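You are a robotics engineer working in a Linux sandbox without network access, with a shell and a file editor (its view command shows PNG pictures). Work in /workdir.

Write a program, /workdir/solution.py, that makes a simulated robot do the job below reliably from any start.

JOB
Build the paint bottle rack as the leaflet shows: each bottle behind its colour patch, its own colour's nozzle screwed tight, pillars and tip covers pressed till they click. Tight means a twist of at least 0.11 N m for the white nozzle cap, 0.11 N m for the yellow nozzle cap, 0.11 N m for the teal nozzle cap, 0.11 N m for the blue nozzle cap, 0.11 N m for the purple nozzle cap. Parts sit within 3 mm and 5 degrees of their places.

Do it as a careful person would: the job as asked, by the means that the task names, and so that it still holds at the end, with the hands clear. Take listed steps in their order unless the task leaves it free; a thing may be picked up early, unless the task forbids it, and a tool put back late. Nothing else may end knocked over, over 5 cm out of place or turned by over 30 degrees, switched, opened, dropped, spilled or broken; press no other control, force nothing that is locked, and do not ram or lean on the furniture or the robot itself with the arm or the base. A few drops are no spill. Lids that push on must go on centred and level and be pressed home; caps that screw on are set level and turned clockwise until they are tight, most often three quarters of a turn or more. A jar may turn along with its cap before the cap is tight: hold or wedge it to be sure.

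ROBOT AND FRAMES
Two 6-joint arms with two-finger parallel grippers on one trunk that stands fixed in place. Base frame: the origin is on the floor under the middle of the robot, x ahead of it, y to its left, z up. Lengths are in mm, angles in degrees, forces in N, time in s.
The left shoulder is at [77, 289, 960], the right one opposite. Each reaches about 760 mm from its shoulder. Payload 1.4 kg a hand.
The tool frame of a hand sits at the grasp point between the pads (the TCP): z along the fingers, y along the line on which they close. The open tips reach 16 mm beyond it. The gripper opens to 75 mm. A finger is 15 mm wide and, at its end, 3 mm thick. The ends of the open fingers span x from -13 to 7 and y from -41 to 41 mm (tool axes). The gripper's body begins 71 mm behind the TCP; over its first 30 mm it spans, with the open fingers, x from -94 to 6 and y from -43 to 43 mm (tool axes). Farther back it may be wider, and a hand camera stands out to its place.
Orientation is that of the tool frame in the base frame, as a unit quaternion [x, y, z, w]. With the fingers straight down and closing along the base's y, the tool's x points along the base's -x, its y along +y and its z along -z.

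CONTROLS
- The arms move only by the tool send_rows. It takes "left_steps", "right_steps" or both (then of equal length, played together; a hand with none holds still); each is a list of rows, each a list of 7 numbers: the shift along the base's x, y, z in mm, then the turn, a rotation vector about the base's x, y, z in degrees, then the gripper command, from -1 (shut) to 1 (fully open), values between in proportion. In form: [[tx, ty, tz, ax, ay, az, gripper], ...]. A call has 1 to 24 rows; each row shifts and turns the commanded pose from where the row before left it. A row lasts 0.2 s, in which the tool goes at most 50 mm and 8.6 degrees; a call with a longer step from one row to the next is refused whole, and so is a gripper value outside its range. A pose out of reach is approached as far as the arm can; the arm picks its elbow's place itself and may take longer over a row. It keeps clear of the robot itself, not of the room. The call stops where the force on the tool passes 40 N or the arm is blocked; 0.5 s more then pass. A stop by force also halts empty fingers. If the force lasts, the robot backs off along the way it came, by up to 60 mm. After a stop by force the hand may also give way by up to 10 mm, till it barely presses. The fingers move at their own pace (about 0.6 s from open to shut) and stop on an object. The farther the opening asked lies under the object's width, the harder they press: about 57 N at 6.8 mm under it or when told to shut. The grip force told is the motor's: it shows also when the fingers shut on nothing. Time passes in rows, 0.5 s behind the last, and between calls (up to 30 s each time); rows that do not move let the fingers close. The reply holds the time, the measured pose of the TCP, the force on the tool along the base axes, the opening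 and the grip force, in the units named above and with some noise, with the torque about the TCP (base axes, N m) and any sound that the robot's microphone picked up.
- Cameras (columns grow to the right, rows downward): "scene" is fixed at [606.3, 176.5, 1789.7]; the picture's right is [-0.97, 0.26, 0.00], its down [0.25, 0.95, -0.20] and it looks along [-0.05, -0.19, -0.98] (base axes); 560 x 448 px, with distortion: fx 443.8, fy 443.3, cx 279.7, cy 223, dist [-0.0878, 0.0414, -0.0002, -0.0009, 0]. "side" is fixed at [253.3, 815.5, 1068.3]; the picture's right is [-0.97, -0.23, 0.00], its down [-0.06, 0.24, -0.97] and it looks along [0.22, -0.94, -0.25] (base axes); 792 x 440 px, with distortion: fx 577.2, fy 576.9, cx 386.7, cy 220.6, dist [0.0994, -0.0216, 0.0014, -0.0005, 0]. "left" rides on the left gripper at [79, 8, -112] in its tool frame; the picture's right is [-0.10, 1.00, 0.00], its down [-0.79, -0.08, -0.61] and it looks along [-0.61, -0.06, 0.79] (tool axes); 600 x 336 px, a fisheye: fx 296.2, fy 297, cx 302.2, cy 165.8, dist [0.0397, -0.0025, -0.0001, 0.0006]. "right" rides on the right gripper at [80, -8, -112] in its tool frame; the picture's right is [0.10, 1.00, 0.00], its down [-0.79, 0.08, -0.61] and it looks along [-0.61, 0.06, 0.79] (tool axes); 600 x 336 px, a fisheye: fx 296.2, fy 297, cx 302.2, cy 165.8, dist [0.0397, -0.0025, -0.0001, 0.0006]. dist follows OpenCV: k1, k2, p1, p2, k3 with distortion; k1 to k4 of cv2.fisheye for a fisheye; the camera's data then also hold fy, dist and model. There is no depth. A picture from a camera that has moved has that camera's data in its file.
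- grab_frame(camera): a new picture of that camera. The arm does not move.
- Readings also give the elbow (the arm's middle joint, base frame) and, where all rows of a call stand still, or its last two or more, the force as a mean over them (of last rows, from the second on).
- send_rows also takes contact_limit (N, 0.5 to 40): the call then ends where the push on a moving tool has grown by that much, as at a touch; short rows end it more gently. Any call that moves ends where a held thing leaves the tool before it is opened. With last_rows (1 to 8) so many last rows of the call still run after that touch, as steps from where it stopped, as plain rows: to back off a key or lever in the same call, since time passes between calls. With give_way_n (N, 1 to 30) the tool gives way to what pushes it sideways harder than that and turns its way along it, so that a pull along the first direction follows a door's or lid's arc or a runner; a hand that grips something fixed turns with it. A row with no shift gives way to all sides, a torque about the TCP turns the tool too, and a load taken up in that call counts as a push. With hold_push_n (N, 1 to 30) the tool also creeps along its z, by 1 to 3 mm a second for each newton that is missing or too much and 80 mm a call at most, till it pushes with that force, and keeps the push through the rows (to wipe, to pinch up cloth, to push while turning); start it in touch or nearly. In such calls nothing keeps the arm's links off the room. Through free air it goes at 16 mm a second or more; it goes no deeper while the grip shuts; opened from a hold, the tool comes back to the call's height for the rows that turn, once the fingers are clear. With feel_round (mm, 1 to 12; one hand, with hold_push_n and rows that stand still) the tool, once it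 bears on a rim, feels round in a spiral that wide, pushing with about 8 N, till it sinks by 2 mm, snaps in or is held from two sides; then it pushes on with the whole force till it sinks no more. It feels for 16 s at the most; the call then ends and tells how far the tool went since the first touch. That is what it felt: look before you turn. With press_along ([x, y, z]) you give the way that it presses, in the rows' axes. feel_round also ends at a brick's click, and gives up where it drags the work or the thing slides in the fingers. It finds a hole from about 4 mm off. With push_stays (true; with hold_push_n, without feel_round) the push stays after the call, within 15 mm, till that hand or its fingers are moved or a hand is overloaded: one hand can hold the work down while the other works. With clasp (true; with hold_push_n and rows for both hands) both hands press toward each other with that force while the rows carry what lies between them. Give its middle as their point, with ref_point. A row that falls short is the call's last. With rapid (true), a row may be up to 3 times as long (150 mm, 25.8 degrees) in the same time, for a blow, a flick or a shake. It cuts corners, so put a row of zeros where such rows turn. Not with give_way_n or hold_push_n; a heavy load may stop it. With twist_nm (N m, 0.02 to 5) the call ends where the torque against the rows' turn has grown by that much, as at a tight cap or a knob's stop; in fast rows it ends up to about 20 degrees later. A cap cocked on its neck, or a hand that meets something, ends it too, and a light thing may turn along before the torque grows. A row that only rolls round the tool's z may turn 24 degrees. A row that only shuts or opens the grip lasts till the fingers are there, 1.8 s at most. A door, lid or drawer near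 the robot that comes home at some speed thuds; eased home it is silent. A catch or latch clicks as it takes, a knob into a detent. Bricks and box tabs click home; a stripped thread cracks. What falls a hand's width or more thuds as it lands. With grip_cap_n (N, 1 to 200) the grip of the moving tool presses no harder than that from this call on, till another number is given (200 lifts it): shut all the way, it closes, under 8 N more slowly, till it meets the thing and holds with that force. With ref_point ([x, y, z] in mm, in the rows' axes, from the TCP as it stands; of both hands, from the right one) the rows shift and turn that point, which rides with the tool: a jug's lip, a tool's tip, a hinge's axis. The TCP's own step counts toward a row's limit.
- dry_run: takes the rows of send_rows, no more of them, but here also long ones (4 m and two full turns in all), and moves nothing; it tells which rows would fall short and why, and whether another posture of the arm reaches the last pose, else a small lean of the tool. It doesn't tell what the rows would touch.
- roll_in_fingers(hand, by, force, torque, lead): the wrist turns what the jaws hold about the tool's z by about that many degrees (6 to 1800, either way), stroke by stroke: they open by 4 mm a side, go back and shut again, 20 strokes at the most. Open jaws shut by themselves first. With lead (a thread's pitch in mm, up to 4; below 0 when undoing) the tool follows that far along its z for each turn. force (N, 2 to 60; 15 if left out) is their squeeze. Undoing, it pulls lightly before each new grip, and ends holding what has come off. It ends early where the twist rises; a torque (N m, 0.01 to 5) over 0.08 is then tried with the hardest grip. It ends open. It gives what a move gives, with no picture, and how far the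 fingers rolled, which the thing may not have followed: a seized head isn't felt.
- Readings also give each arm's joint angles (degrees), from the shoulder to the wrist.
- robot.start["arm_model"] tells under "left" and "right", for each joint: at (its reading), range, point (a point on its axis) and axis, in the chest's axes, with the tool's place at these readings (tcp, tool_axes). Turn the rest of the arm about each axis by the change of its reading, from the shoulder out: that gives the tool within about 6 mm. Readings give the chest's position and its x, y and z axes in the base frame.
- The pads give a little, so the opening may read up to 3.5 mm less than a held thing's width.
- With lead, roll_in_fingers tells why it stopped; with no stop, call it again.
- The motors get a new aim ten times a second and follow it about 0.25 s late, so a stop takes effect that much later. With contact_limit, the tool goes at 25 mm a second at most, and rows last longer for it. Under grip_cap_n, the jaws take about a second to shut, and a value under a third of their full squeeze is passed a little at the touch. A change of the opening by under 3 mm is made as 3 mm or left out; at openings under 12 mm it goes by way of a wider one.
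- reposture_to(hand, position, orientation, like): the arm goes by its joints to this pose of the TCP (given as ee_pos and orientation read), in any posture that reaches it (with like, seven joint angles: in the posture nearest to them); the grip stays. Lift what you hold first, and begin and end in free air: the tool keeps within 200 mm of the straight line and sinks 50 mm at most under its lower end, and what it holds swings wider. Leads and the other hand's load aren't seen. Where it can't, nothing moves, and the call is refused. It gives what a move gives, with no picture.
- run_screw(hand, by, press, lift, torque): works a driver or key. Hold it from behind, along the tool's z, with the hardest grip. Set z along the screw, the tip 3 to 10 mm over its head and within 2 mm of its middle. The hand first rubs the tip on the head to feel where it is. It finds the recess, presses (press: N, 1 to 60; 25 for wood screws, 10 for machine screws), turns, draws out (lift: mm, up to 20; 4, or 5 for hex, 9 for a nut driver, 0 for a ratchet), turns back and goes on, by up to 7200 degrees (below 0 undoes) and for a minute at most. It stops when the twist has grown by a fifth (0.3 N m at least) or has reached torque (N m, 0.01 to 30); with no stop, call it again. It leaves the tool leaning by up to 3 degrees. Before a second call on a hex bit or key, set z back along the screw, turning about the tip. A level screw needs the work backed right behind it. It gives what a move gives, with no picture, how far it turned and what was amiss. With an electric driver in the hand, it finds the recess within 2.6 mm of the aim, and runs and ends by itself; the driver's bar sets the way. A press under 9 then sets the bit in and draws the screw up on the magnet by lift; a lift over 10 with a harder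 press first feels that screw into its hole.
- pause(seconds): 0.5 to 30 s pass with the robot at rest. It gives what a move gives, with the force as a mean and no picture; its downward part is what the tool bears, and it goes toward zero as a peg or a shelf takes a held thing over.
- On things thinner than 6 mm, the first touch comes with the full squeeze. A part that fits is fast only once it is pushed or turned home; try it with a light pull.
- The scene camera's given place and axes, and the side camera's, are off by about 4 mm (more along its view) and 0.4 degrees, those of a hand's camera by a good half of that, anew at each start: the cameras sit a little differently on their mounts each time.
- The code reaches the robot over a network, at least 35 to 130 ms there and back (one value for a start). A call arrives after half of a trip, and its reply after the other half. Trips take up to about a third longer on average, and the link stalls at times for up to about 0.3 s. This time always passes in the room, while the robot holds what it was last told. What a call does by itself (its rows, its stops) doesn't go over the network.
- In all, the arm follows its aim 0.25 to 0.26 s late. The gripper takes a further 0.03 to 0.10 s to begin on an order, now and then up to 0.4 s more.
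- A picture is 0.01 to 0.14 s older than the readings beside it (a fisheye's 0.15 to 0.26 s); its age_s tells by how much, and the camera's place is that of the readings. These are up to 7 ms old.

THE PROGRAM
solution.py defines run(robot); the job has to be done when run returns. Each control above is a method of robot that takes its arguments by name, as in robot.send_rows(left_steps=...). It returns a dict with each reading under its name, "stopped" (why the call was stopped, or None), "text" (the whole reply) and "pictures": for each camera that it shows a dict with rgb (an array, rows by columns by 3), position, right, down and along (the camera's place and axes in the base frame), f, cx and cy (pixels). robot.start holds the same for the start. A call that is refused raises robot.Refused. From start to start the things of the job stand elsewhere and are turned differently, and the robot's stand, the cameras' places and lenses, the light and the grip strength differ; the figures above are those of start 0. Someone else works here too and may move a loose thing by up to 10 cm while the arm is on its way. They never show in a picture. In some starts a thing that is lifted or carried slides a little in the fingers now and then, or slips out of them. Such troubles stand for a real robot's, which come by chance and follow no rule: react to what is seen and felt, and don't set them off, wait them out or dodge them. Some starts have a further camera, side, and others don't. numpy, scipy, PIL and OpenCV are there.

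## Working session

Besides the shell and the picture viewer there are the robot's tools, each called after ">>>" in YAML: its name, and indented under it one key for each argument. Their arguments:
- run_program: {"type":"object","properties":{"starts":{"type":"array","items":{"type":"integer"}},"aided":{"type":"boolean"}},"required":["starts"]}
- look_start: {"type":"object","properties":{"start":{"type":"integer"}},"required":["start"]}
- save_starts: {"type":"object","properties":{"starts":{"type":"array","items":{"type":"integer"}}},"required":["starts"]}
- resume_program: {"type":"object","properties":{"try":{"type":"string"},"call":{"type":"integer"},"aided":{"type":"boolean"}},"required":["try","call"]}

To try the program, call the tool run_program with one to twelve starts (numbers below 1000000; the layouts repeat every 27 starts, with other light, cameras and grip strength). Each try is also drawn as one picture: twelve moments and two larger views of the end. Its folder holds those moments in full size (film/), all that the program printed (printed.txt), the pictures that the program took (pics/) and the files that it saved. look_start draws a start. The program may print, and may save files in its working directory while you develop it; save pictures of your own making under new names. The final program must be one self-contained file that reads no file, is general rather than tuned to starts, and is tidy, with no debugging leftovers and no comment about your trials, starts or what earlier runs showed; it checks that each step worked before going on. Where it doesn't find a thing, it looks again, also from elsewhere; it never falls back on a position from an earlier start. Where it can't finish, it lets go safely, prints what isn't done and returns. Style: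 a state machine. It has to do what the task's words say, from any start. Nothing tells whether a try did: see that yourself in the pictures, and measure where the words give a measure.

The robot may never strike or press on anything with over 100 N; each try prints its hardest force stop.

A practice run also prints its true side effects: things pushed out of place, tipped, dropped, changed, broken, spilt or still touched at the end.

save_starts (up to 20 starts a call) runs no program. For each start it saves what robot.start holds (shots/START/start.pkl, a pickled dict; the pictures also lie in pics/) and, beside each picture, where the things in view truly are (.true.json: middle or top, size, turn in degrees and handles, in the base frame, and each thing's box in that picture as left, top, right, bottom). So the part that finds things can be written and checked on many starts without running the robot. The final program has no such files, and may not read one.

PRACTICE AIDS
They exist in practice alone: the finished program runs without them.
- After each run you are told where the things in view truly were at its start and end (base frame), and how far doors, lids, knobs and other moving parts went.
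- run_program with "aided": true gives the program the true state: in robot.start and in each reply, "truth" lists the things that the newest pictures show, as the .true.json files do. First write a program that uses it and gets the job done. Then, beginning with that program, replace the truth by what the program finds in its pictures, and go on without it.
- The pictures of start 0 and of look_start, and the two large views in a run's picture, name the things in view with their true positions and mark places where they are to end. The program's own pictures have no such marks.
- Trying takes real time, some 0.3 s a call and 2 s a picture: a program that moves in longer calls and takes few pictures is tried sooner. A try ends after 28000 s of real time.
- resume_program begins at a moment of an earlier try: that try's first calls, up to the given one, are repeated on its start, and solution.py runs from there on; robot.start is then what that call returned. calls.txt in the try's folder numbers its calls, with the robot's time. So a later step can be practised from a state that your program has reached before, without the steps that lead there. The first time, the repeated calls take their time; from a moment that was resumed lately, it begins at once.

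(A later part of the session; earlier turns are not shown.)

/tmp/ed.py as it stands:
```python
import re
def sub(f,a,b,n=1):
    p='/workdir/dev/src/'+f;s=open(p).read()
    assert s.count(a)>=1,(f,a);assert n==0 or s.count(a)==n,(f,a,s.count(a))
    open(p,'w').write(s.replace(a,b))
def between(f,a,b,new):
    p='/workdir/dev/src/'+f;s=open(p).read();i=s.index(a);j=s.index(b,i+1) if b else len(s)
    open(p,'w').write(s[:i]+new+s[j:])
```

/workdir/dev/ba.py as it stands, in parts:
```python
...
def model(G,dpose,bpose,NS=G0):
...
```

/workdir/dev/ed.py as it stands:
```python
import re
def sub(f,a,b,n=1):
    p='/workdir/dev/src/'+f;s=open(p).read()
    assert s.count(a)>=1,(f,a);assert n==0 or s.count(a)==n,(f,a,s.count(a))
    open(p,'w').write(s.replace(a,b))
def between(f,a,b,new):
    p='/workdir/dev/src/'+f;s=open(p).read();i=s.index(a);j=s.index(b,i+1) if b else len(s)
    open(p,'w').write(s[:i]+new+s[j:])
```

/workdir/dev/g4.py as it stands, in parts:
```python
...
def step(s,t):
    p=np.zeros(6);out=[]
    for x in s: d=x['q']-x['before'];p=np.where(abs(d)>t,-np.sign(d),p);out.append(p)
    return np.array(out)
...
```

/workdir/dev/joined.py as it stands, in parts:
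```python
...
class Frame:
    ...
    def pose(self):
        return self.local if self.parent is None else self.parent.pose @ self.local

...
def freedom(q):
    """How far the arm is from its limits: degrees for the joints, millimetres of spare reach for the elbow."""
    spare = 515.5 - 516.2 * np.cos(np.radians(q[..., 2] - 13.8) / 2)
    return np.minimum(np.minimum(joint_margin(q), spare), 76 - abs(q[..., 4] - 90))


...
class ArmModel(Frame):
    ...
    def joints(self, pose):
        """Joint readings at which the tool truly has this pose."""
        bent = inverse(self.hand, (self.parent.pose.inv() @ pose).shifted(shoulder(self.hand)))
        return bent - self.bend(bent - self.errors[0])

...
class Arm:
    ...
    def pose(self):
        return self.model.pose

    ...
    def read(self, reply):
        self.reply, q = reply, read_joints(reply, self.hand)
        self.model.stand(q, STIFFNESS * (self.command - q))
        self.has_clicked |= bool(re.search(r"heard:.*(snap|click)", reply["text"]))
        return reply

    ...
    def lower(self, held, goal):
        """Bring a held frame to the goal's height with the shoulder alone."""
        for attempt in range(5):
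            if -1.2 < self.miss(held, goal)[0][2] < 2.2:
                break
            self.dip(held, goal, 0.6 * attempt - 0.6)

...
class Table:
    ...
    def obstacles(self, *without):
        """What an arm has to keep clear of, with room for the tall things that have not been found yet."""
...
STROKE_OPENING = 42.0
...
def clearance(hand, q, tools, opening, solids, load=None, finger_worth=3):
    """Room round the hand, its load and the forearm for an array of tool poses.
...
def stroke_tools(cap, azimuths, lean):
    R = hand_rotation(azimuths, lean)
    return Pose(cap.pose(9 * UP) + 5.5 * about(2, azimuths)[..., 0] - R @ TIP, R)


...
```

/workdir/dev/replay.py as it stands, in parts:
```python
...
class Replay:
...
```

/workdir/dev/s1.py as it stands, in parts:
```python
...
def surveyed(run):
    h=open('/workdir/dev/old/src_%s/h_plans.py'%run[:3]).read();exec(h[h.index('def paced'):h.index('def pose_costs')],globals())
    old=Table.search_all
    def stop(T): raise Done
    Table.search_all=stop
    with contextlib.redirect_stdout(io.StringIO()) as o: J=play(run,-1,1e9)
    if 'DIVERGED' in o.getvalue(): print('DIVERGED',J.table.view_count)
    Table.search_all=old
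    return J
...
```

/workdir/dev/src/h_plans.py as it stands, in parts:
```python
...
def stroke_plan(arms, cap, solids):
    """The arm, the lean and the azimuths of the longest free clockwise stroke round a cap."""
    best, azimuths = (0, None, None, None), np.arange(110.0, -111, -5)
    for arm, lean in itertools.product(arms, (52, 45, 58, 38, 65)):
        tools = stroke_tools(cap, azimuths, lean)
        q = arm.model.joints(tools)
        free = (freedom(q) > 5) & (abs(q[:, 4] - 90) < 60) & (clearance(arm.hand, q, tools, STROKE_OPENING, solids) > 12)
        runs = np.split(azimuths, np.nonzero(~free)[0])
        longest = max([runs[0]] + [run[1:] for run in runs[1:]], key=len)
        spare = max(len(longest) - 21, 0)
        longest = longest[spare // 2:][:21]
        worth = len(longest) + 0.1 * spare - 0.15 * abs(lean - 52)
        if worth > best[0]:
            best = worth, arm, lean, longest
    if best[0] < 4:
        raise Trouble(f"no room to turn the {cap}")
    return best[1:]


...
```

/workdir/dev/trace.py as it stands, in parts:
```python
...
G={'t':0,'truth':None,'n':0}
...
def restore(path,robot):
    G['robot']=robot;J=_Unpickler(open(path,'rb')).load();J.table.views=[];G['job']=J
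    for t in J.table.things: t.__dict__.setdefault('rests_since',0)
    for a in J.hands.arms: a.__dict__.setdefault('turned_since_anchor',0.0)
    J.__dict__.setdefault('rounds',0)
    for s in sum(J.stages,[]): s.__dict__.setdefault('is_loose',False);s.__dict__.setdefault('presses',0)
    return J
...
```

```bash
cd /workdir && cat dev/src/k_fitting.py dev/src/m_job.py; cat dev/replay.py
```

```text
# ---- Fitting ----

CAP_SEAT, CAP_TIGHT, CAP_LEAD = 99.5, 95.0, 3.0
TIGHT_TWIST = 0.2
GAP = 7.0
OFFSETS = [(0, 0), (0, 0), (2.5, 0), (-2.5, 0), (0, 2), (0, -2), (4.5, 0), (-4.5, 0)]  # away from the camera, and across


class Fit:
    """How a kind of part goes in.

    The heights above its seat are those at which it first touches, below which it has caught its place and is worth
    a firmer push, and below which it is in. The play is how far it may then seem to stand aside; the weights are those
    of its turns when lining up.
    """

    def __init__(self, heights, play, weights, clicks):
        (self.touch, self.caught, self.inside), self.play, self.weights, self.clicks = heights, play, weights, clicks


FITS = {PILLAR: Fit((11.5, 10.8, 8.7), 5.5, [0.15, 0.15, 0], True), DECK: Fit((11.8, 10.5, 7.5), 5.5, [0.8, 0.3, 2.8], False),
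        BOTTLE: Fit((50.0, 48.5, 45.0), 12, [0.3, 0.3, 0.5], False), CAP: Fit((9.3, 7.5, 4.5), 7, [0.15, 0.15, 0], False),
        COVER: Fit((12.5, 0.0, 4.5), 5.5, [0.15, 0.15, 0], True)}


class Step:
    """One part to be fitted: the parts that will do, what it goes on, and where on that."""

    def __init__(self, things, parent, place):
        self.things, self.parent, self.local = things, parent, Pose(place)
        self.thing, self.is_done, self.is_loose = things[0], False, False
        self.troubles, self.presses, self.shunned = 0, 0, []

    @property
    def seat(self):
        return self.parent.pose @ self.local

    @property
    def off(self):
        """The part's pose from its seat."""
        return self.seat.inv() @ self.thing.pose


class Fitter(Hands):
    """Putting parts in their places."""

    def offer(self, arm, step):
        """Bring the held part over its seat; tells the turn about the seat's axis that suits the arm."""
        thing, holds = step.thing, HOLDS[step.thing.kind]
        spins = spin(np.arange(0, 360, thing.kind.period or 5))
        tools = step.seat @ spins @ thing.local.inv()
        costs = fitting_costs(arm, holds, tools, self.table.obstacles(thing), 3, 2)
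        if costs.min() == np.inf:
            raise Trouble(f"the {thing} cannot be fitted as it is held")
        self.travel(arm, tools[costs.argmin()].shifted((FITS[thing.kind].touch + GAP + 12) * UP))
        return spins[costs.argmin()]

    def aim(self, arm, step, turned, offset):
        """Line the held part up just over its first touch, till a picture shows that it is."""
        thing, fit = step.thing, FITS[step.thing.kind]
        for count in range(6):
            self.see_load(arm)
            if thing.missed_since:
                raise Trouble(f"the {thing} does not show in the fingers")
            goal = (step.seat @ turned).shifted(fit.touch * UP + offset)
            if not arm.correction(thing.local, goal, fit.weights, GAP, 0.8 + 0.1 * count).any():
                break
            if np.linalg.norm(goal.p + GAP * UP - thing.pose.p) > 7:
                arm.move((goal @ thing.local.inv()).shifted((GAP + 2) * UP), step=8, rest=0)
            arm.line_up(thing.local, goal, fit.weights, GAP, 0.55)
        return goal

    def enter(self, arm, step):
        """Lower the held part till it goes in; after a miss, try again a little aside."""
        thing, fit, turned = step.thing, FITS[step.thing.kind], self.offer(arm, step)
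        for offset in OFFSETS:
            goal = self.aim(arm, step, turned, about(2, arm.azimuth)[:, :2] @ offset * (fit.play / 5.5) ** 0.5)
            arm.dip(thing.local, goal, 4)
            for force in (3, 8):
                arm.press(goal.shifted(-8 * UP) @ thing.local.inv(), thing.local.p, force)
                self.table.base.loosen(0.5)
                step.parent.loosen(0.7)
                self.see_load(arm)
                aside, height = np.linalg.norm(step.off.p[:2]), step.off.p[2]
                if arm.has_clicked or height < fit.inside and aside < fit.play:
                    return turned
                if height > fit.caught or aside > fit.play:
                    break
            arm.relax()
            arm.rise(goal.p[2] + GAP + 2 - thing.pose.p[2])
        raise Trouble(f"the {thing} does not go in")

    def push(self, arm, step, turned):
        """Push the held part harder and harder, till it clicks or is down, the wrist is at its limit, or the hand strays."""
        thing, clicks = step.thing, FITS[step.thing.kind].clicks
        seated, most = step.seat @ turned @ thing.local.inv(), min(arm.most_force(thing.local.p), 31)
        if thing.kind is BOTTLE:
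            arm.move(seated.shifted(3 * UP), step=8, is_free=False)
        for force in np.r_[7:most - 1:3, most] if clicks else (2, 4, 7):
            if arm.has_clicked or np.linalg.norm(step.off.p[:2]) > 15 or step.off.p[2] < (-15 if clicks else 1):
                break
            arm.press(seated, thing.local.p, force)

    def press_home(self, arm, step, turned):
        """Push a part that has entered its place down and let go of it; only one that sticks high up is drawn out again."""
        with contextlib.suppress(Trouble):
            self.push(arm, step, turned)
        if step.off.p[2] > 12 and not arm.has_clicked:
            raise Trouble(f"the {step.thing} does not go home")
        step.thing.put(step.seat @ turned, 2, step.parent)
        self.table.base.loosen(1.5)
        step.parent.loosen(1)
        self.let_go(arm, HOLDS[step.thing.kind].rise)

    def fit(self, arm, step):
        arm.has_clicked = self.other(arm).has_clicked = False
        self.press_home(arm, step, self.enter(arm, step))

    def press_again(self, step):
        """Take a part that has not clicked with a steeper hand, which can push harder."""
        leg = plan_press(self.arms, step.thing, self.table.obstacles(step.thing))
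        self.approach(leg)
        self.look(leg.arm)
        self.grasp(leg)
        self.press_home(leg.arm, step, spin(heading(step.off.R[:, 0])))
        return leg.arm

    def sits(self, arm, step):
        """Whether a part sits in its place; None if no picture tells, even from farther off."""
        thing = step.thing
        for azimuth in (None, 0, 30, -30):
            if azimuth is not None:
                self.go_to_see(arm, thing.centre, heading(thing.centre - shoulder(arm.hand)) + azimuth, 35, 240)
            is_shown = thing in self.look(arm)
            if is_shown and np.linalg.norm(step.off.p) < 2.7 and angle_between(step.off.R[:, 2], UP) < 4:
                return True
        return False if is_shown or thing.missed_since else None

    def stroke(self, arm, cap, lean, start, end, force, **options):
        """Grip a cap at one azimuth and turn it toward another; tells the clockwise angle made and whether a twist ended it."""
        back = np.linspace(arm.azimuth, start, 2 + int(abs(start - arm.azimuth) / 7))[1:]
        arm.follow(arm.model.joints(stroke_tools(cap, back, lean)), rest=2)
        self.look(arm)
        arm.line_up(Pose(TIP), stroke_tools(cap, start, lean) @ Pose(TIP), [0.1, 0.1, 0.02], 0, 1.5)
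        arm.set_opening(0, force)
        if abs(arm.opening + 1 - 2 * CAP.radius) > 3:
            raise Trouble(f"the fingers did not close on the {cap}")
        before = arm.azimuth
        azimuths = np.linspace(before, before + end - start, 3 + int(abs(end - start) / 7))[1:]
        is_stopped = arm.follow(arm.model.joints(stroke_tools(cap, azimuths, lean)), is_free=False, **options)
        angle = before - arm.azimuth
        cap.parent.loosen(2)
        self.table.base.loosen(0.7)
        arm.set_opening(STROKE_OPENING)
        return angle, is_stopped

    def screw(self, step):
        """Turn a seated cap clockwise till two strokes in a row meet the twist of a tight cap, then square its bottle up."""
        cap, bottle = step.thing, step.parent
        arm, lean, azimuths = stroke_plan(self.arms, cap, self.table.obstacles(cap, bottle))
        middle = azimuths[len(azimuths) // 2]
        self.park(self.other(arm))
        arm.asked_opening = STROKE_OPENING
        self.travel(arm, stroke_tools(cap, middle, lean).shifted(25 * UP))
        self.look(arm)
        arm.move(stroke_tools(cap, middle, lean), step=8, rest=0)
        turned, stops = 0.0, 0
        while stops < 2:
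            if turned > 1500:
                raise Trouble(f"the {cap} does not get tight")
            force = 24 + max(turned - 800, 0) / 40
            angle, is_stopped = self.stroke(arm, cap, lean, middle if stops else azimuths[0], azimuths[-1], force, twist_nm=TIGHT_TWIST)
            turned += angle
            stops = is_stopped * (1 + stops * (angle < 35))
            cap.put(bottle.pose @ Pose(max(cap.local.p[2] - CAP_LEAD * angle / 360, CAP_TIGHT) * UP), 0.6, bottle)
        step.local = Pose(CAP_TIGHT * UP)
        for _ in range(2):
            self.look(arm)
            askew = wrap(heading(bottle.local.R[:, 0]), 90)
            if askew > -2.5:
                break
            self.stroke(arm, cap, lean, arm.azimuth, arm.azimuth - askew, 15)
            bottle.put(bottle.pose @ spin(-askew), 1.5, bottle.parent)
        cap.loosen(2)
        arm.rise(25)
        return arm
# ---- The job ----

MOST_TROUBLES, MOST_ROUNDS = 12, 60


class Job:
    """The state machine: each state is a method that returns the next one, and any trouble leads to recover."""

    def __init__(self, robot):
        self.robot, self.hands = robot, Fitter(robot)
        self.table = table = self.hands.table
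        base = table.base
        bottles, caps, covers = ({colour: table.of(kind, colour)[0] for colour in COLOURS} for kind in (BOTTLE, CAP, COVER))
        self.stages = [
            [Step(table.of(PILLAR), base, stud) for stud in STUDS[:2]],
            [Step(table.of(PILLAR), base, stud) for stud in STUDS[2:]],
            [Step([table.deck], base, PILLAR_BODY * UP)],
            [Step([bottles[colour]], base, SLOTS[colour] * Y) for colour in COLOURS],
            [Step([caps[colour]], bottles[colour], CAP_SEAT * UP) for colour in COLOURS],
            [Step([covers[colour]], caps[colour], 30 * UP) for colour in COLOURS]]
        self.step, self.leg, self.arm = self.stages[0][0], None, self.hands.arms[0]
        self.rounds = 0  # choices made since the last part was fitted

    def run(self, state):
        while state:
            try:
                state = state()
            except (Trouble, self.robot.Refused) as trouble:
                print(f"{state.__name__}: {trouble}")
                self.step.troubles += 4 if isinstance(trouble, Missing) else 1
                state = self.recover if self.step.troubles < MOST_TROUBLES + 6 else self.report

    def pending(self):
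        """The steps of the first stage that is not complete."""
        return next(filter(None, ([step for step in stage if not step.is_done] for stage in self.stages)), [])

    def survey(self):
        self.hands.survey()
        for thing in self.table.things:
            if not thing.known:
                with contextlib.suppress(Missing):
                    self.hands.find(thing)
        return self.choose

    def look_over(self):
        self.hands.look_over_table()
        return self.choose

    def choose(self):
        """Take the easiest of the steps that are due, or go on with the part that is under way."""
        steps = sorted(self.pending(), key=lambda step: step is not self.step)
        self.rounds += 1
        if not steps or self.rounds > MOST_ROUNDS:
            return self.finish
        self.step, plans = steps[0], []
        for thing in [self.table.base] + self.table.of(BOTTLE):
            if thing.parent is None and thing.missed_since is not None:
                self.hands.find(thing)
        for step in steps:
            loose = [thing for thing in step.things if thing.parent is None]
            for thing in sorted(loose, key=lambda thing: (thing is not step.thing, np.linalg.norm(thing.centre - step.seat.p))):
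                if thing.missed_since is not None:
                    self.step, step.thing = step, thing
                    return self.find
                if not plans or min(plan[0].cost for plan in plans) > 4 * LEG_COST:
                    leg = self.plan(step, thing)
                    plans += [(leg, step, thing)] if leg else []
        if not plans:
            return self.make_room
        self.leg, self.step, self.step.thing = min(plans, key=lambda plan: plan[0].cost)
        return self.take

    def plan(self, step, thing, *without):
        spots = self.table.free_spots(thing) if thing.kind is not DECK else []
        return plan_leg(self.hands.arms, thing, step.seat, self.table.obstacles(thing, *without), spots, step.shunned)

    def make_room(self):
        """With no way to fit a part, look at it again from near by; after that, move a loose part that is in the way."""
        step, thing, table = self.step, self.step.thing, self.table

        def distance(point):
            return min(np.linalg.norm(point[:2] - place[:2]) for place in (thing.centre, step.seat.p))

        near = [other for kind in (BOTTLE, PILLAR, CAP, COVER) for other in table.of(kind)
                if other is not thing and other.known and other.parent is None and distance(other.centre) < 150]
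        if step.troubles % 2:
            for other in sorted(near, key=lambda other: (self.plan(step, thing, other) is None, distance(other.centre))):
                spots = (spot for spot in table.free_spots(other) if distance(spot) > 120)
                self.leg = plan_move(self.hands.arms, other, table.obstacles(other), spots)
                if self.leg and step.troubles < MOST_TROUBLES:
                    step.troubles += 2
                    return self.take
        thing.missed_since = table.view_count + 1
        self.hands.find(thing)
        raise Trouble(f"no way to fit the {thing}")

    def find(self):
        self.hands.find(self.step.thing)
        return self.choose

    def take(self):
        leg, self.arm = self.leg, self.leg.arm
        self.step.shunned.append(leg.take)
        self.hands.approach(leg)
        if not self.hands.confirm(leg.arm, leg.thing):
            self.step.shunned.pop()
            raise Trouble(f"the {leg.thing} is not as it was")
        self.hands.grasp(leg)
        self.hands.lift(leg.arm)
        return self.fit if leg.stop.is_seat else self.set_down

    def set_down(self):
        thing = self.leg.thing
        spots = itertools.chain([self.leg.stop.pose(thing.kind.middle)[:2]], self.table.free_spots(thing))
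        self.hands.set_down(self.arm, spots, self.leg.give)
        self.step.shunned.pop()
        return self.look_over

    def put_back(self):
        """Put a part down that could not be fitted or placed as planned."""
        thing = self.hands.load(self.arm)
        if thing.kind is DECK:
            self.hands.set_down(self.arm, [self.table.deck_rest[0].pose.p[:2]], self.leg.take)
        else:
            self.hands.set_down(self.arm, self.table.free_spots(thing), self.arm.pose)
        return self.look_over

    def fit(self):
        self.hands.fit(self.arm, self.step)
        return self.check

    def check(self):
        """See that the part sits in its place; if it does not, it is a loose part again."""
        step, thing, fit = self.step, self.step.thing, FITS[self.step.thing.kind]
        sits = self.hands.sits(self.arm, step)
        step.is_loose = fit.clicks and not any(arm.has_clicked for arm in self.hands.arms)
        is_in = sits is not False or not thing.missed_since and np.linalg.norm(step.off.p[:2]) < 3
        if step.is_loose and is_in and step.presses < 2:
            return self.press_again
        if not (sits or sits is None and fit.clicks):
            thing.take_after(thing)
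            step.presses = 0
            raise Trouble(f"the {thing} does not sit in its place")
        if thing.kind is CAP and step.local.p[2] > CAP_TIGHT:
            return self.screw
        step.is_done, self.rounds = True, 0
        return self.look_over

    def press_again(self):
        self.step.presses += 1
        self.arm = self.hands.press_again(self.step)
        return self.check

    def screw(self):
        self.arm = self.hands.screw(self.step)
        return self.check

    def recover(self):
        """Get the hands free and clear, and go on from what the table shows."""
        for arm in self.hands.arms:
            self.hands.withdraw(arm)
            if self.hands.load(arm):
                self.arm = arm
                return self.put_back
        if self.step.troubles >= MOST_TROUBLES:
            return self.finish
        if not self.table.ground:
            return self.survey
        return self.look_over if self.step.is_done or self.step.thing.parent is None else self.check

    def finish(self):
        for arm in self.hands.arms:
            self.hands.park(arm)
        return self.report

    def report(self):
        steps = list(itertools.chain(*self.stages))
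        faults = [f"the {step.thing} is not fitted" for step in steps if not step.is_done]
        faults += [f"the {step.thing} was pressed but not heard to click" for step in steps if step.is_done and step.is_loose]
        print("Not done: " + "; ".join(faults) if faults else "The rack is built.")


def run(robot):
    job = Job(robot)
    job.run(job.survey)
# replays a recorded run against the sources given by SRC, from a checkpoint
import sys,os,glob,pickle
sys.path.insert(0,'/workdir/dev');from rec import records
exec(open('/workdir/dev/trace.py').read())
class Done(BaseException): pass
class Refused(Exception): pass
class Replay:
    def __init__(s,run,n=0,until=1e9):
        s.d='/workdir/runs/'+run;s.R=records(s.d);s.n=n;s.Refused=Refused;s.until=until
        F=sorted(glob.glob(s.d+'/pics/*.png'),key=lambda f:int(f.split('/')[-1].split('_')[0]));F=iter([f for f in F if not f.split('/')[-1].startswith('000_')])
        s.files={i:next(F) for i,r in enumerate(s.R) if r[0]=='grab_frame'};s.start=s.R[0][2]
        s.i=[i for i,r in enumerate(s.R) if not isinstance(r[2],str)][n]
    def reply(s,i):
        name,k,r=s.R[i]
        if name=='grab_frame': r=dict(r,pictures={k['camera']:dict(r['pictures'][k['camera']],rgb=cv2.imread(s.files[i])[...,::-1])})
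        return r
    def __getattr__(s,name):
        def call(**k):
            s.i+=1
            if s.i>=len(s.R) or G['t']>s.until: raise Done
            if s.R[s.i][0]!=name: print('DIVERGED',s.i,name,s.R[s.i][0]);raise Done
            if isinstance(s.R[s.i][2],str): raise Refused(s.R[s.i][2])
            s.n+=1;return s.reply(s.i)
        return call
def ck_before(run,t):
    best=None
    for l in open('/workdir/runs/%s/log.txt'%run):
        w=l.split()
        if w and w[-1].startswith('ck') and w[-1][2:].isdigit() and float(w[0])<=t: best=int(w[-1][2:]),w[1].lower()
    return best
G['dump']='/dev/null'
def play(run,t0,t1):
    global draw,checkpoint
    draw=lambda *a:0;checkpoint=lambda J:0
    c=ck_before(run,t0);r=Replay(run,c[0] if c else 0,t1);G['robot']=r;G['t']=0
    J=restore(r.d+'/ck%04d.pkl'%c[0],r) if c else Job(r)
    try: J.run(getattr(J,c[1]) if c else J.survey)
    except Done: pass
    return J
```

```bash
cd /workdir && ls runs | tail -32 && cat > dev/sp.py <<'EOF'
import sys,os
os.environ['OMP_NUM_THREADS']='1'
exec(open('/workdir/dev/joined.py').read())
exec(open('/workdir/dev/replay.py').read())
def plan2(arms, cap, solids, least):
    best, azimuths = (0, None, None, None), np.arange(110.0, -111, -5)
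    for arm, lean in itertools.product(arms, (52, 45, 58, 38, 65)):
        tools = stroke_tools(cap, azimuths, lean)
        q = arm.model.joints(tools)
        free = (freedom(q) > 5) & (q[:,2]>least) & (abs(q[:, 4] - 90) < 60) & (clearance(arm.hand, q, tools, STROKE_OPENING, solids) > 12)
        runs = np.split(azimuths, np.nonzero(~free)[0])
        longest = max([runs[0]] + [run[1:] for run in runs[1:]], key=len)
        spare = max(len(longest) - 21, 0)
        longest = longest[spare // 2:][:21]
        worth = len(longest) + 0.1 * spare - 0.15 * abs(lean - 52)
        if worth > best[0]:
            best = worth, arm, lean, longest
    if best[0]<4: return 'NONE'
    _,arm,lean,az=best
    q=arm.model.joints(stroke_tools(cap,az,lean))
    return '%s l%d %4d..%4d e%3d'%(arm.hand[0],lean,az[0],az[-1],q[:,2].min())
for run in sys.argv[1:]:
    cks=[]
    for l in open('/workdir/runs/%s/log.txt'%run):
        w=l.split()
        if w and w[-1].startswith('ck') and w[-1][2:].isdigit() and w[1].lower()=='screw': cks.append(int(w[-1][2:]))
    for c in cks:
        r=Replay(run,c);G['robot']=r;G['t']=0
        J=restore(r.d+'/ck%04d.pkl'%c,r)
        cap=J.step.thing;s=J.table.obstacles(cap,J.step.parent)
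        print(run,np.round(cap.pose.p[:2]),' | '.join(plan2(J.hands.arms,cap,s,x) for x in (0,42,50)),flush=True)
EOF
python dev/build.py >/dev/null; timeout 550 python dev/sp.py $(ls runs | grep -E '^0(38|40|41)_') 2>&1 | tail -100
```

```text
036_start118
036_start119
037_start135
037_start137
037_start138
037_start140
037_start142
037_start143
038_start145
038_start146
038_start148
038_start150
038_start151
038_start152
039_start153
039_start154
039_start155
039_start156
039_start157
039_start159
040_start144
040_start157
040_start160
040_start161
040_start163
040_start166
041_start168
041_start174
041_start176
041_start184
041_start185
041_start189
Traceback (most recent call last):
  File "/workdir/dev/sp.py", line 28, in <module>
    r=Replay(run,c);G['robot']=r;G['t']=0
  File "<string>", line 11, in __init__
StopIteration
```

```bash
cd /workdir && for r in $(ls runs | grep -E '^0(37|38|39|40|41)_'); do echo $r $(ls runs/$r/pics 2>/dev/null| wc -l) $(ls runs/$r/ck*.pkl 2>/dev/null | wc -l); done; df -h /workdir | tail -1
```

```text
037_start135 0 37
037_start137 0 46
037_start138 0 41
037_start140 0 32
037_start142 0 37
037_start143 0 46
038_start145 0 39
038_start146 0 42
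038_start148 0 33
038_start150 0 36
038_start151 0 39
038_start152 0 41
039_start153 544 35
039_start154 518 38
039_start155 602 37
039_start156 588 39
039_start157 272 27
039_start159 518 33
040_start144 522 36
040_start157 624 41
040_start160 554 37
040_start161 556 40
040_start163 574 36
040_start166 502 34
041_start168 558 39
041_start174 518 35
041_start176 590 40
041_start184 572 38
041_start185 540 37
041_start189 550 42
/dev/vda        252G  8.0G   74G  10% /
```

```bash
cd /workdir && sed -i 's/r=Replay(run,c);G/r=Lite(run,c);G/' dev/sp.py && python - <<'EOF'
s=open('/workdir/dev/sp.py').read()
s=s.replace("def plan2","""class Lite:
    Refused=Refused
    def __init__(s,run,n):
        s.d='/workdir/runs/'+run;s.start={};s.n=n
def plan2""")
open('/workdir/dev/sp.py','w').write(s)
EOF
timeout 570 python dev/sp.py $(ls runs | grep -E '^0(37|38|39|40|41)_') > dev/sp.out 2>&1; wc -l dev/sp.out; awk -F'|' '{a=$1; sub(/.*\] /,"",a); gsub(/ /,"",a); b=$2; gsub(/ /,"",b); c=$3; gsub(/ /,"",c); if (a!=b || b!=c) print}' dev/sp.out
```

```text
146 dev/sp.out
037_start135 [583. -38.] r l52   75.. -25 e 56 | r l52   75.. -25 e 56 | r l52   80.. -20 e 52
037_start135 [582.  25.] l l52   35.. -65 e 34 | l l52   30.. -70 e 48 | l l52   25.. -70 e 58
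037_start135 [582.  85.] l l45   30.. -70 e 63 | l l45   30.. -70 e 63 | l l45   25.. -75 e 65
037_start137 [633. 143.] l l52   35.. -65 e 47 | l l52   35.. -65 e 47 | l l58   35.. -65 e 57
037_start137 [635.  83.] l l58   30.. -40 e 42 | l l58   30.. -40 e 42 | l l58   25.. -40 e 52
037_start137 [637. -41.] r l58   75.. -25 e 39 | r l65   75.. -25 e 53 | r l65   75.. -25 e 53
037_start137 [637.  21.] l l65   25.. -40 e 35 | l l58   15.. -40 e 43 | l l58   10.. -40 e 51
037_start137 [637. -97.] r l52   70.. -30 e 44 | r l52   70.. -30 e 44 | r l58   70.. -30 e 55
037_start138 [540.  86.] l l45   30.. -70 e 69 | l l45   30.. -70 e 69 | l l45   25.. -75 e 72
037_start138 [539.  22.] l l52   35.. -65 e 43 | l l52   35.. -65 e 43 | l l52   30.. -70 e 55
037_start138 [540. -34.] r l52   85.. -15 e 74 | r l52   85.. -15 e 74 | r l52   80.. -20 e 80
037_start138 [539. -96.] r l52   85.. -15 e 77 | r l52   80.. -20 e 83 | r l52   80.. -20 e 83
037_start140 [482.  23.] l l52   40.. -60 e 57 | l l52   40.. -60 e 57 | l l52   35.. -65 e 66
037_start142 [584. -26.] r l52   70.. -30 e 37 | r l52   70.. -25 e 49 | r l52   70.. -20 e 57
037_start142 [585.  37.] l l45   25.. -75 e 46 | l l45   25.. -75 e 46 | l l45   20.. -75 e 53
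037_start143 [588. -20.] r l52   70.. -30 e 43 | r l52   70.. -30 e 43 | r l52   70.. -25 e 54
037_start143 [ 586. -142.] r l52   70.. -30 e 78 | r l52   65.. -35 e 79 | r l52   70.. -30 e 78
037_start143 [ 586. -201.] r l52   80.. -20 e 59 | r l52   75.. -25 e 68 | r l52   75.. -25 e 68
038_start145 [634.  72.] l l45   25.. -65 e 36 | l l45   20.. -65 e 42 | l l58   30.. -40 e 54
038_start145 [635.  13.] r l65   80.. -20 e 38 | r l65   75.. -20 e 44 | r l65   75.. -15 e 50
038_start145 [636. -48.] r l58   75.. -25 e 45 | r l58   75.. -25 e 45 | r l65   75.. -25 e 57
038_start145 [634. 193.] l l52   30.. -70 e 49 | l l52   35.. -65 e 59 | l l52   35.. -65 e 59
038_start146 [648.  42.] l l58   25.. -75 e 35 | l l65   25.. -75 e 50 | l l65   25.. -75 e 50
038_start146 [647. -18.] r l58   65.. -15 e 36 | r l65   65.. -20 e 43 | r l65   65.. -15 e 53
038_start146 [646. -77.] r l58   65.. -30 e 33 | r l58   65.. -25 e 46 | r l65   65.. -25 e 59
038_start146 [ 644. -140.] r l52   65.. -35 e 39 | r l58   65.. -35 e 51 | r l58   65.. -35 e 51
038_start146 [ 644. -200.] r l52   65.. -35 e 36 | r l52   60.. -40 e 49 | r l58   60.. -40 e 59
038_start148 [482.  78.] l l45   30.. -70 e 92 | l l45   30.. -70 e 92 | l l45   25.. -75 e 96
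038_start148 [481.  17.] r l52   70.. -30 e 57 | r l52   70.. -30 e 57 | r l52   75.. -25 e 66
038_start150 [534. 143.] l l52   35.. -65 e 90 | l l52   30.. -70 e 92 | l l52   35.. -65 e 90
038_start150 [534.  81.] l l45   30.. -70 e 74 | l l45   25.. -75 e 79 | l l45   25.. -75 e 79
038_start150 [534.  20.] r l52   70.. -30 e 40 | r l45   85.. -15 e 56 | l l45   30.. -70 e 54
038_start150 [534. -34.] r l52   85.. -15 e 72 | r l52   85.. -15 e 72 | r l52   80.. -20 e 78
038_start151 [587.  75.] l l45   25.. -75 e 54 | l l45   30.. -70 e 51 | l l45   30.. -70 e 51
038_start151 [588.  15.] r l52   80.. -20 e 40 | r l58   85.. -15 e 44 | r l58   80.. -20 e 52
038_start151 [587. -47.] r l52   75.. -25 e 60 | r l52   80.. -20 e 53 | r l52   75.. -25 e 60
038_start152 [529. 139.] l l52   30.. -70 e 97 | l l52   30.. -70 e 97 | l l52   35.. -65 e 95
039_start153 [487.  23.] l l45   20.. -80 e 81 | r l52   70.. -30 e 56 | r l52   70.. -30 e 56
039_start154 [533. 185.] l l45   40.. -60 e 91 | l l45   40.. -60 e 91 | l l45   35.. -65 e 93
039_start155 [533.  37.] l l52   20.. -80 e 76 | l l52   25.. -75 e 72 | l l52   20.. -80 e 76
039_start155 [537. -79.] r l45   60.. -40 e 62 | r l45   65.. -35 e 69 | r l45   65.. -35 e 69
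039_start159 [585.  82.] l l45   30.. -70 e 49 | l l45   30.. -70 e 49 | l l45   25.. -70 e 56
039_start159 [584. -37.] r l52   80.. -20 e 61 | r l52   75.. -25 e 62 | r l52   80.. -20 e 61
039_start159 [584.  24.] l l45   20.. -75 e 38 | l l45   15.. -70 e 47 | l l45   10.. -65 e 53
040_start144 [587. 129.] l l45   35.. -65 e 63 | l l45   35.. -65 e 63 | l l45   30.. -70 e 64
040_start144 [586.  12.] r l52   80.. -20 e 46 | r l52   85.. -15 e 42 | r l58   85.. -15 e 52
040_start144 [587. -49.] r l52   80.. -20 e 60 | r l52   75.. -25 e 64 | r l52   80.. -20 e 60
040_start157 [641. -19.] l l65   20.. -80 e 40 | l l65   15.. -80 e 42 | l l65   15.. -75 e 52
040_start157 [640. -78.] r l52   70.. -30 e 33 | r l58   65.. -30 e 47 | r l58   65.. -25 e 56
040_start157 [ 642. -138.] r l52   70.. -30 e 37 | r l52   65.. -35 e 48 | r l58   65.. -35 e 58
040_start157 [640.  43.] l l52   25.. -75 e 36 | l l58   25.. -75 e 49 | l l65   25.. -75 e 60
040_start157 [ 640. -199.] r l52   70.. -30 e 34 | r l52   65.. -35 e 48 | r l58   65.. -35 e 56
040_start160 [577. -26.] r l52   70.. -30 e 35 | r l52   70.. -25 e 48 | r l52   70.. -20 e 56
040_start160 [579. -85.] r l52   65.. -35 e 54 | r l52   65.. -35 e 54 | r l52   70.. -30 e 62
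040_start160 [ 578. -144.] r l52   75.. -25 e 64 | r l52   75.. -25 e 64 | r l52   70.. -30 e 71
040_start161 [535. 185.] l l52   40.. -60 e 94 | l l52   40.. -60 e 94 | l l52   35.. -65 e 95
040_start161 [534. -57.] r l52   90.. -10 e 76 | r l52   85.. -15 e 82 | r l52   85.. -15 e 82
040_start163 [487.  66.] l l45   45.. -55 e 69 | l l45   45.. -55 e 69 | l l45   40.. -60 e 75
040_start163 [487.   7.] r l52   85.. -15 e 83 | r l52   90.. -10 e 80 | r l52   85.. -15 e 83
040_start166 [488. -30.] r l45   80.. -20 e 87 | r l52   65.. -35 e 75 | r l52   65.. -35 e 75
041_start168 [537.  34.] l l45   25.. -75 e 63 | l l45   20.. -80 e 66 | l l45   20.. -80 e 66
041_start168 [539. -87.] r l52   85.. -15 e 73 | r l52   85.. -15 e 73 | r l52   80.. -20 e 79
041_start168 [ 537. -149.] r l52   85.. -15 e 73 | r l52   85.. -15 e 73 | r l52   80.. -20 e 80
041_start174 [489.  26.] r l52   70.. -30 e 51 | r l52   75.. -25 e 61 | r l52   75.. -25 e 61
041_start176 [585. -20.] r l52   70.. -25 e 44 | r l52   70.. -25 e 44 | r l52   70.. -20 e 53
041_start176 [586. -81.] r l52   65.. -35 e 52 | r l52   70.. -30 e 60 | r l52   70.. -30 e 60
041_start176 [ 586. -138.] r l45   65.. -35 e 61 | r l45   70.. -30 e 59 | r l45   70.. -30 e 59
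041_start184 [635. -20.] l l65   20.. -80 e 40 | l l65   20.. -75 e 43 | l l65   15.. -75 e 52
041_start184 [637. -79.] r l52   70.. -25 e 36 | r l58   65.. -30 e 45 | r l58   65.. -25 e 54
041_start184 [ 637. -139.] r l52   70.. -30 e 40 | r l52   65.. -35 e 48 | r l58   70.. -30 e 51
041_start184 [ 637. -200.] r l52   70.. -30 e 37 | r l52   65.. -35 e 49 | r l58   65.. -35 e 58
041_start184 [636.  41.] l l52   25.. -75 e 32 | l l58   25.. -75 e 47 | l l65   30.. -70 e 50
041_start185 [586.   7.] r l52   80.. -20 e 42 | r l52   80.. -20 e 42 | r l58   80.. -20 e 53
041_start185 [586. -49.] r l52   75.. -25 e 59 | r l52   80.. -20 e 54 | r l52   75.. -25 e 59
041_start185 [586.  68.] l l45   30.. -70 e 42 | l l45   30.. -70 e 42 | l l45   25.. -70 e 50
041_start189 [585. 138.] l l52   30.. -70 e 81 | l l52   35.. -65 e 79 | l l52   35.. -65 e 79
041_start189 [585. -41.] r l52   75.. -25 e 56 | r l52   75.. -25 e 56 | r l52   80.. -20 e 51
041_start189 [585.  20.] l l52   35.. -65 e 31 | l l52   30.. -70 e 47 | l l52   25.. -70 e 57
041_start189 [588.  14.] l l52   30.. -70 e 42 | l l52   30.. -70 e 42 | l l52   25.. -70 e 53
041_start189 [584.  81.] l l52   25.. -75 e 74 | l l52   25.. -75 e 74 | l l52   30.. -70 e 71
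```

```bash
cd /workdir && python - <<'EOF'
exec(open('/workdir/dev/ed.py').read())
sub('h_plans.py','''        free = (freedom(q) > 5) & (abs(q[:, 4] - 90) < 60) & (clearance(arm.hand, q, tools, STROKE_OPENING, solids) > 12)
''','''        is_steady = (freedom(q) > 5) & (q[:, 2] > 45) & (abs(q[:, 4] - 90) < 60)  # a stretched arm swings
        free = is_steady & (clearance(arm.hand, q, tools, STROKE_OPENING, solids) > 12)
''')
EOF
grep -n "is_steady" dev/src/h_plans.py; cp -r dev/src dev/old/src_042; python dev/build.py /workdir/solution.py; wc -l solution.py; head -60 solution.py; grep -n "#" solution.py; grep -n "open(\|print(\|pickle\|truth\|import " solution.py
```

```text
291:        is_steady = (freedom(q) > 5) & (q[:, 2] > 45) & (abs(q[:, 4] - 90) < 60)  # a stretched arm swings
292:        free = is_steady & (clearance(arm.hand, q, tools, STROKE_OPENING, solids) > 12)
unused local J in motion
unused local poses in drive
unused local opening in finger_points
unused local thick in finger_points
unused local x in finger_points
unused local elbow in link_balls
unused local opening in hand_hulls
unused local side in hand_hulls
unused local spots in likeness
unused local poses in likeness
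unused local shape in crispness
unused local poses in crispness
unused local reach in edges_at
unused local pose in solids
unused local kind in of
unused local colour in of
unused local hull in free_spots
unused local rest in guesses
unused local offsets in guesses
unused local x in guesses
unused local y in guesses
unused local number in views_since
unused local inward in stations
unused local solids in __init__
unused local tips in __init__
unused local arms in stops_at
unused local spot in stops_at
unused local roomy in stops_at
unused local bottles in __init__
unused local caps in __init__
unused local covers in __init__
unused local kind in genexpr
unused: []
foreign attrs: ['Refused', 'grab_frame', 'pause', 'reposture_to', 'send_rows', 'start']
2398 lines, longest 145
2398 solution.py
"""Builds the paint bottle rack: pillars, deck, bottles, nozzle caps and tip covers, in that order.

The parts are found by laying models of their edges and colours on the cameras' pictures. One Kalman filter holds the
poses of all parts together with the errors of the soft arms, so each picture also tells where the hand truly is.
Job, at the end of the file, is the state machine. Lengths are in mm, angles in degrees, forces in N.
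"""
import contextlib
import copy
import itertools
import re

import cv2
import numpy as np
from scipy.spatial.transform import Rotation

# ---- Geometry ----

X, Y, UP = np.eye(3)


def unit(v):
    v = np.asarray(v, float)
    return v / (np.linalg.norm(v, axis=-1, keepdims=True) + 1e-12)


def turn(w):
    """Rotation matrix of a rotation vector in degrees."""
    return Rotation.from_rotvec(np.asarray(w, float), degrees=True).as_matrix()


def turn_of(R):
    return Rotation.from_matrix(R).as_rotvec(degrees=True)


def about(axis, angle):
    """Rotation matrices about coordinate axis 0, 1 or 2, for any array of angles."""
    a = np.radians(angle)
    c, s = np.cos(a), np.sin(a)
    i, j = (axis + 1) % 3, (axis + 2) % 3
    R = np.zeros(np.shape(a) + (3, 3))
    R[..., axis, axis] = 1
    R[..., i, i] = R[..., j, j] = c
    R[..., j, i], R[..., i, j] = s, -s
    return R


def heading(v):
    return np.degrees(np.arctan2(v[..., 1], v[..., 0]))


def wrap(angle, period=360.0):
    return (angle + period / 2) % period - period / 2


def angle_between(a, b):
    return float(np.degrees(np.arccos(np.clip(unit(a) @ unit(b), -1, 1))))


def swing(a, b):
    """The smallest rotation that takes direction a to direction b."""
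16:# ---- Geometry ----
121:# ---- What is believed of poses ----
193:# ---- Kinematics of the arms ----
201:STIFFNESS = np.array([1.4, 1.4, 1.4, 0.175, 0.175, 0.175])  # N m a degree
202:FRICTION = np.array([0.23, 1.2, 0.65, 0.6, 0.55, 0.55])  # degrees by which a command has to lead a joint to move it
355:# ---- Moving an arm ----
581:# ---- The room that things take ----
584:FINGER = np.array([  # z, x of the sloping edge, thickness
683:# ---- Models of the parts ----
889:# ---- Reading pictures ----
891:HUES = {  # direction and half-width in degrees, and least strength, of a colour's difference from the table's
1130:# ---- The parts ----
1175:        self.missed_since, self.rests_since, self.seen_in = 0, 0, 0  # numbers of pictures
1220:# ---- Finding and following the parts ----
1468:# ---- Planning holds and ways ----
1476:ASKEW = {  # skews against the part's axis, height on it, way by which the fingers stay short of that, width between them, cost
1758:        is_steady = (freedom(q) > 5) & (q[:, 2] > 45) & (abs(q[:, 4] - 90) < 60)  # a stretched arm swings
1777:# ---- Handling ----
1781:SURVEY = {  # what to look at, from the middle of the base, and the azimuth, lean and distance of the look
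2026:# ---- Fitting ----
2031:OFFSETS = [(0, 0), (0, 0), (2.5, 0), (-2.5, 0), (0, 2), (0, -2), (4.5, 0), (-4.5, 0)]  # away from the camera, and across
2214:# ---- The job ----
2235:        self.rounds = 0  # choices made since the last part was fitted
7:import contextlib
8:import copy
9:import itertools
10:import re
12:import cv2
13:import numpy as np
14:from scipy.spatial.transform import Rotation
2242:                print(f"{state.__name__}: {trouble}")
2393:        print("Not done: " + "; ".join(faults) if faults else "The rack is built.")
```

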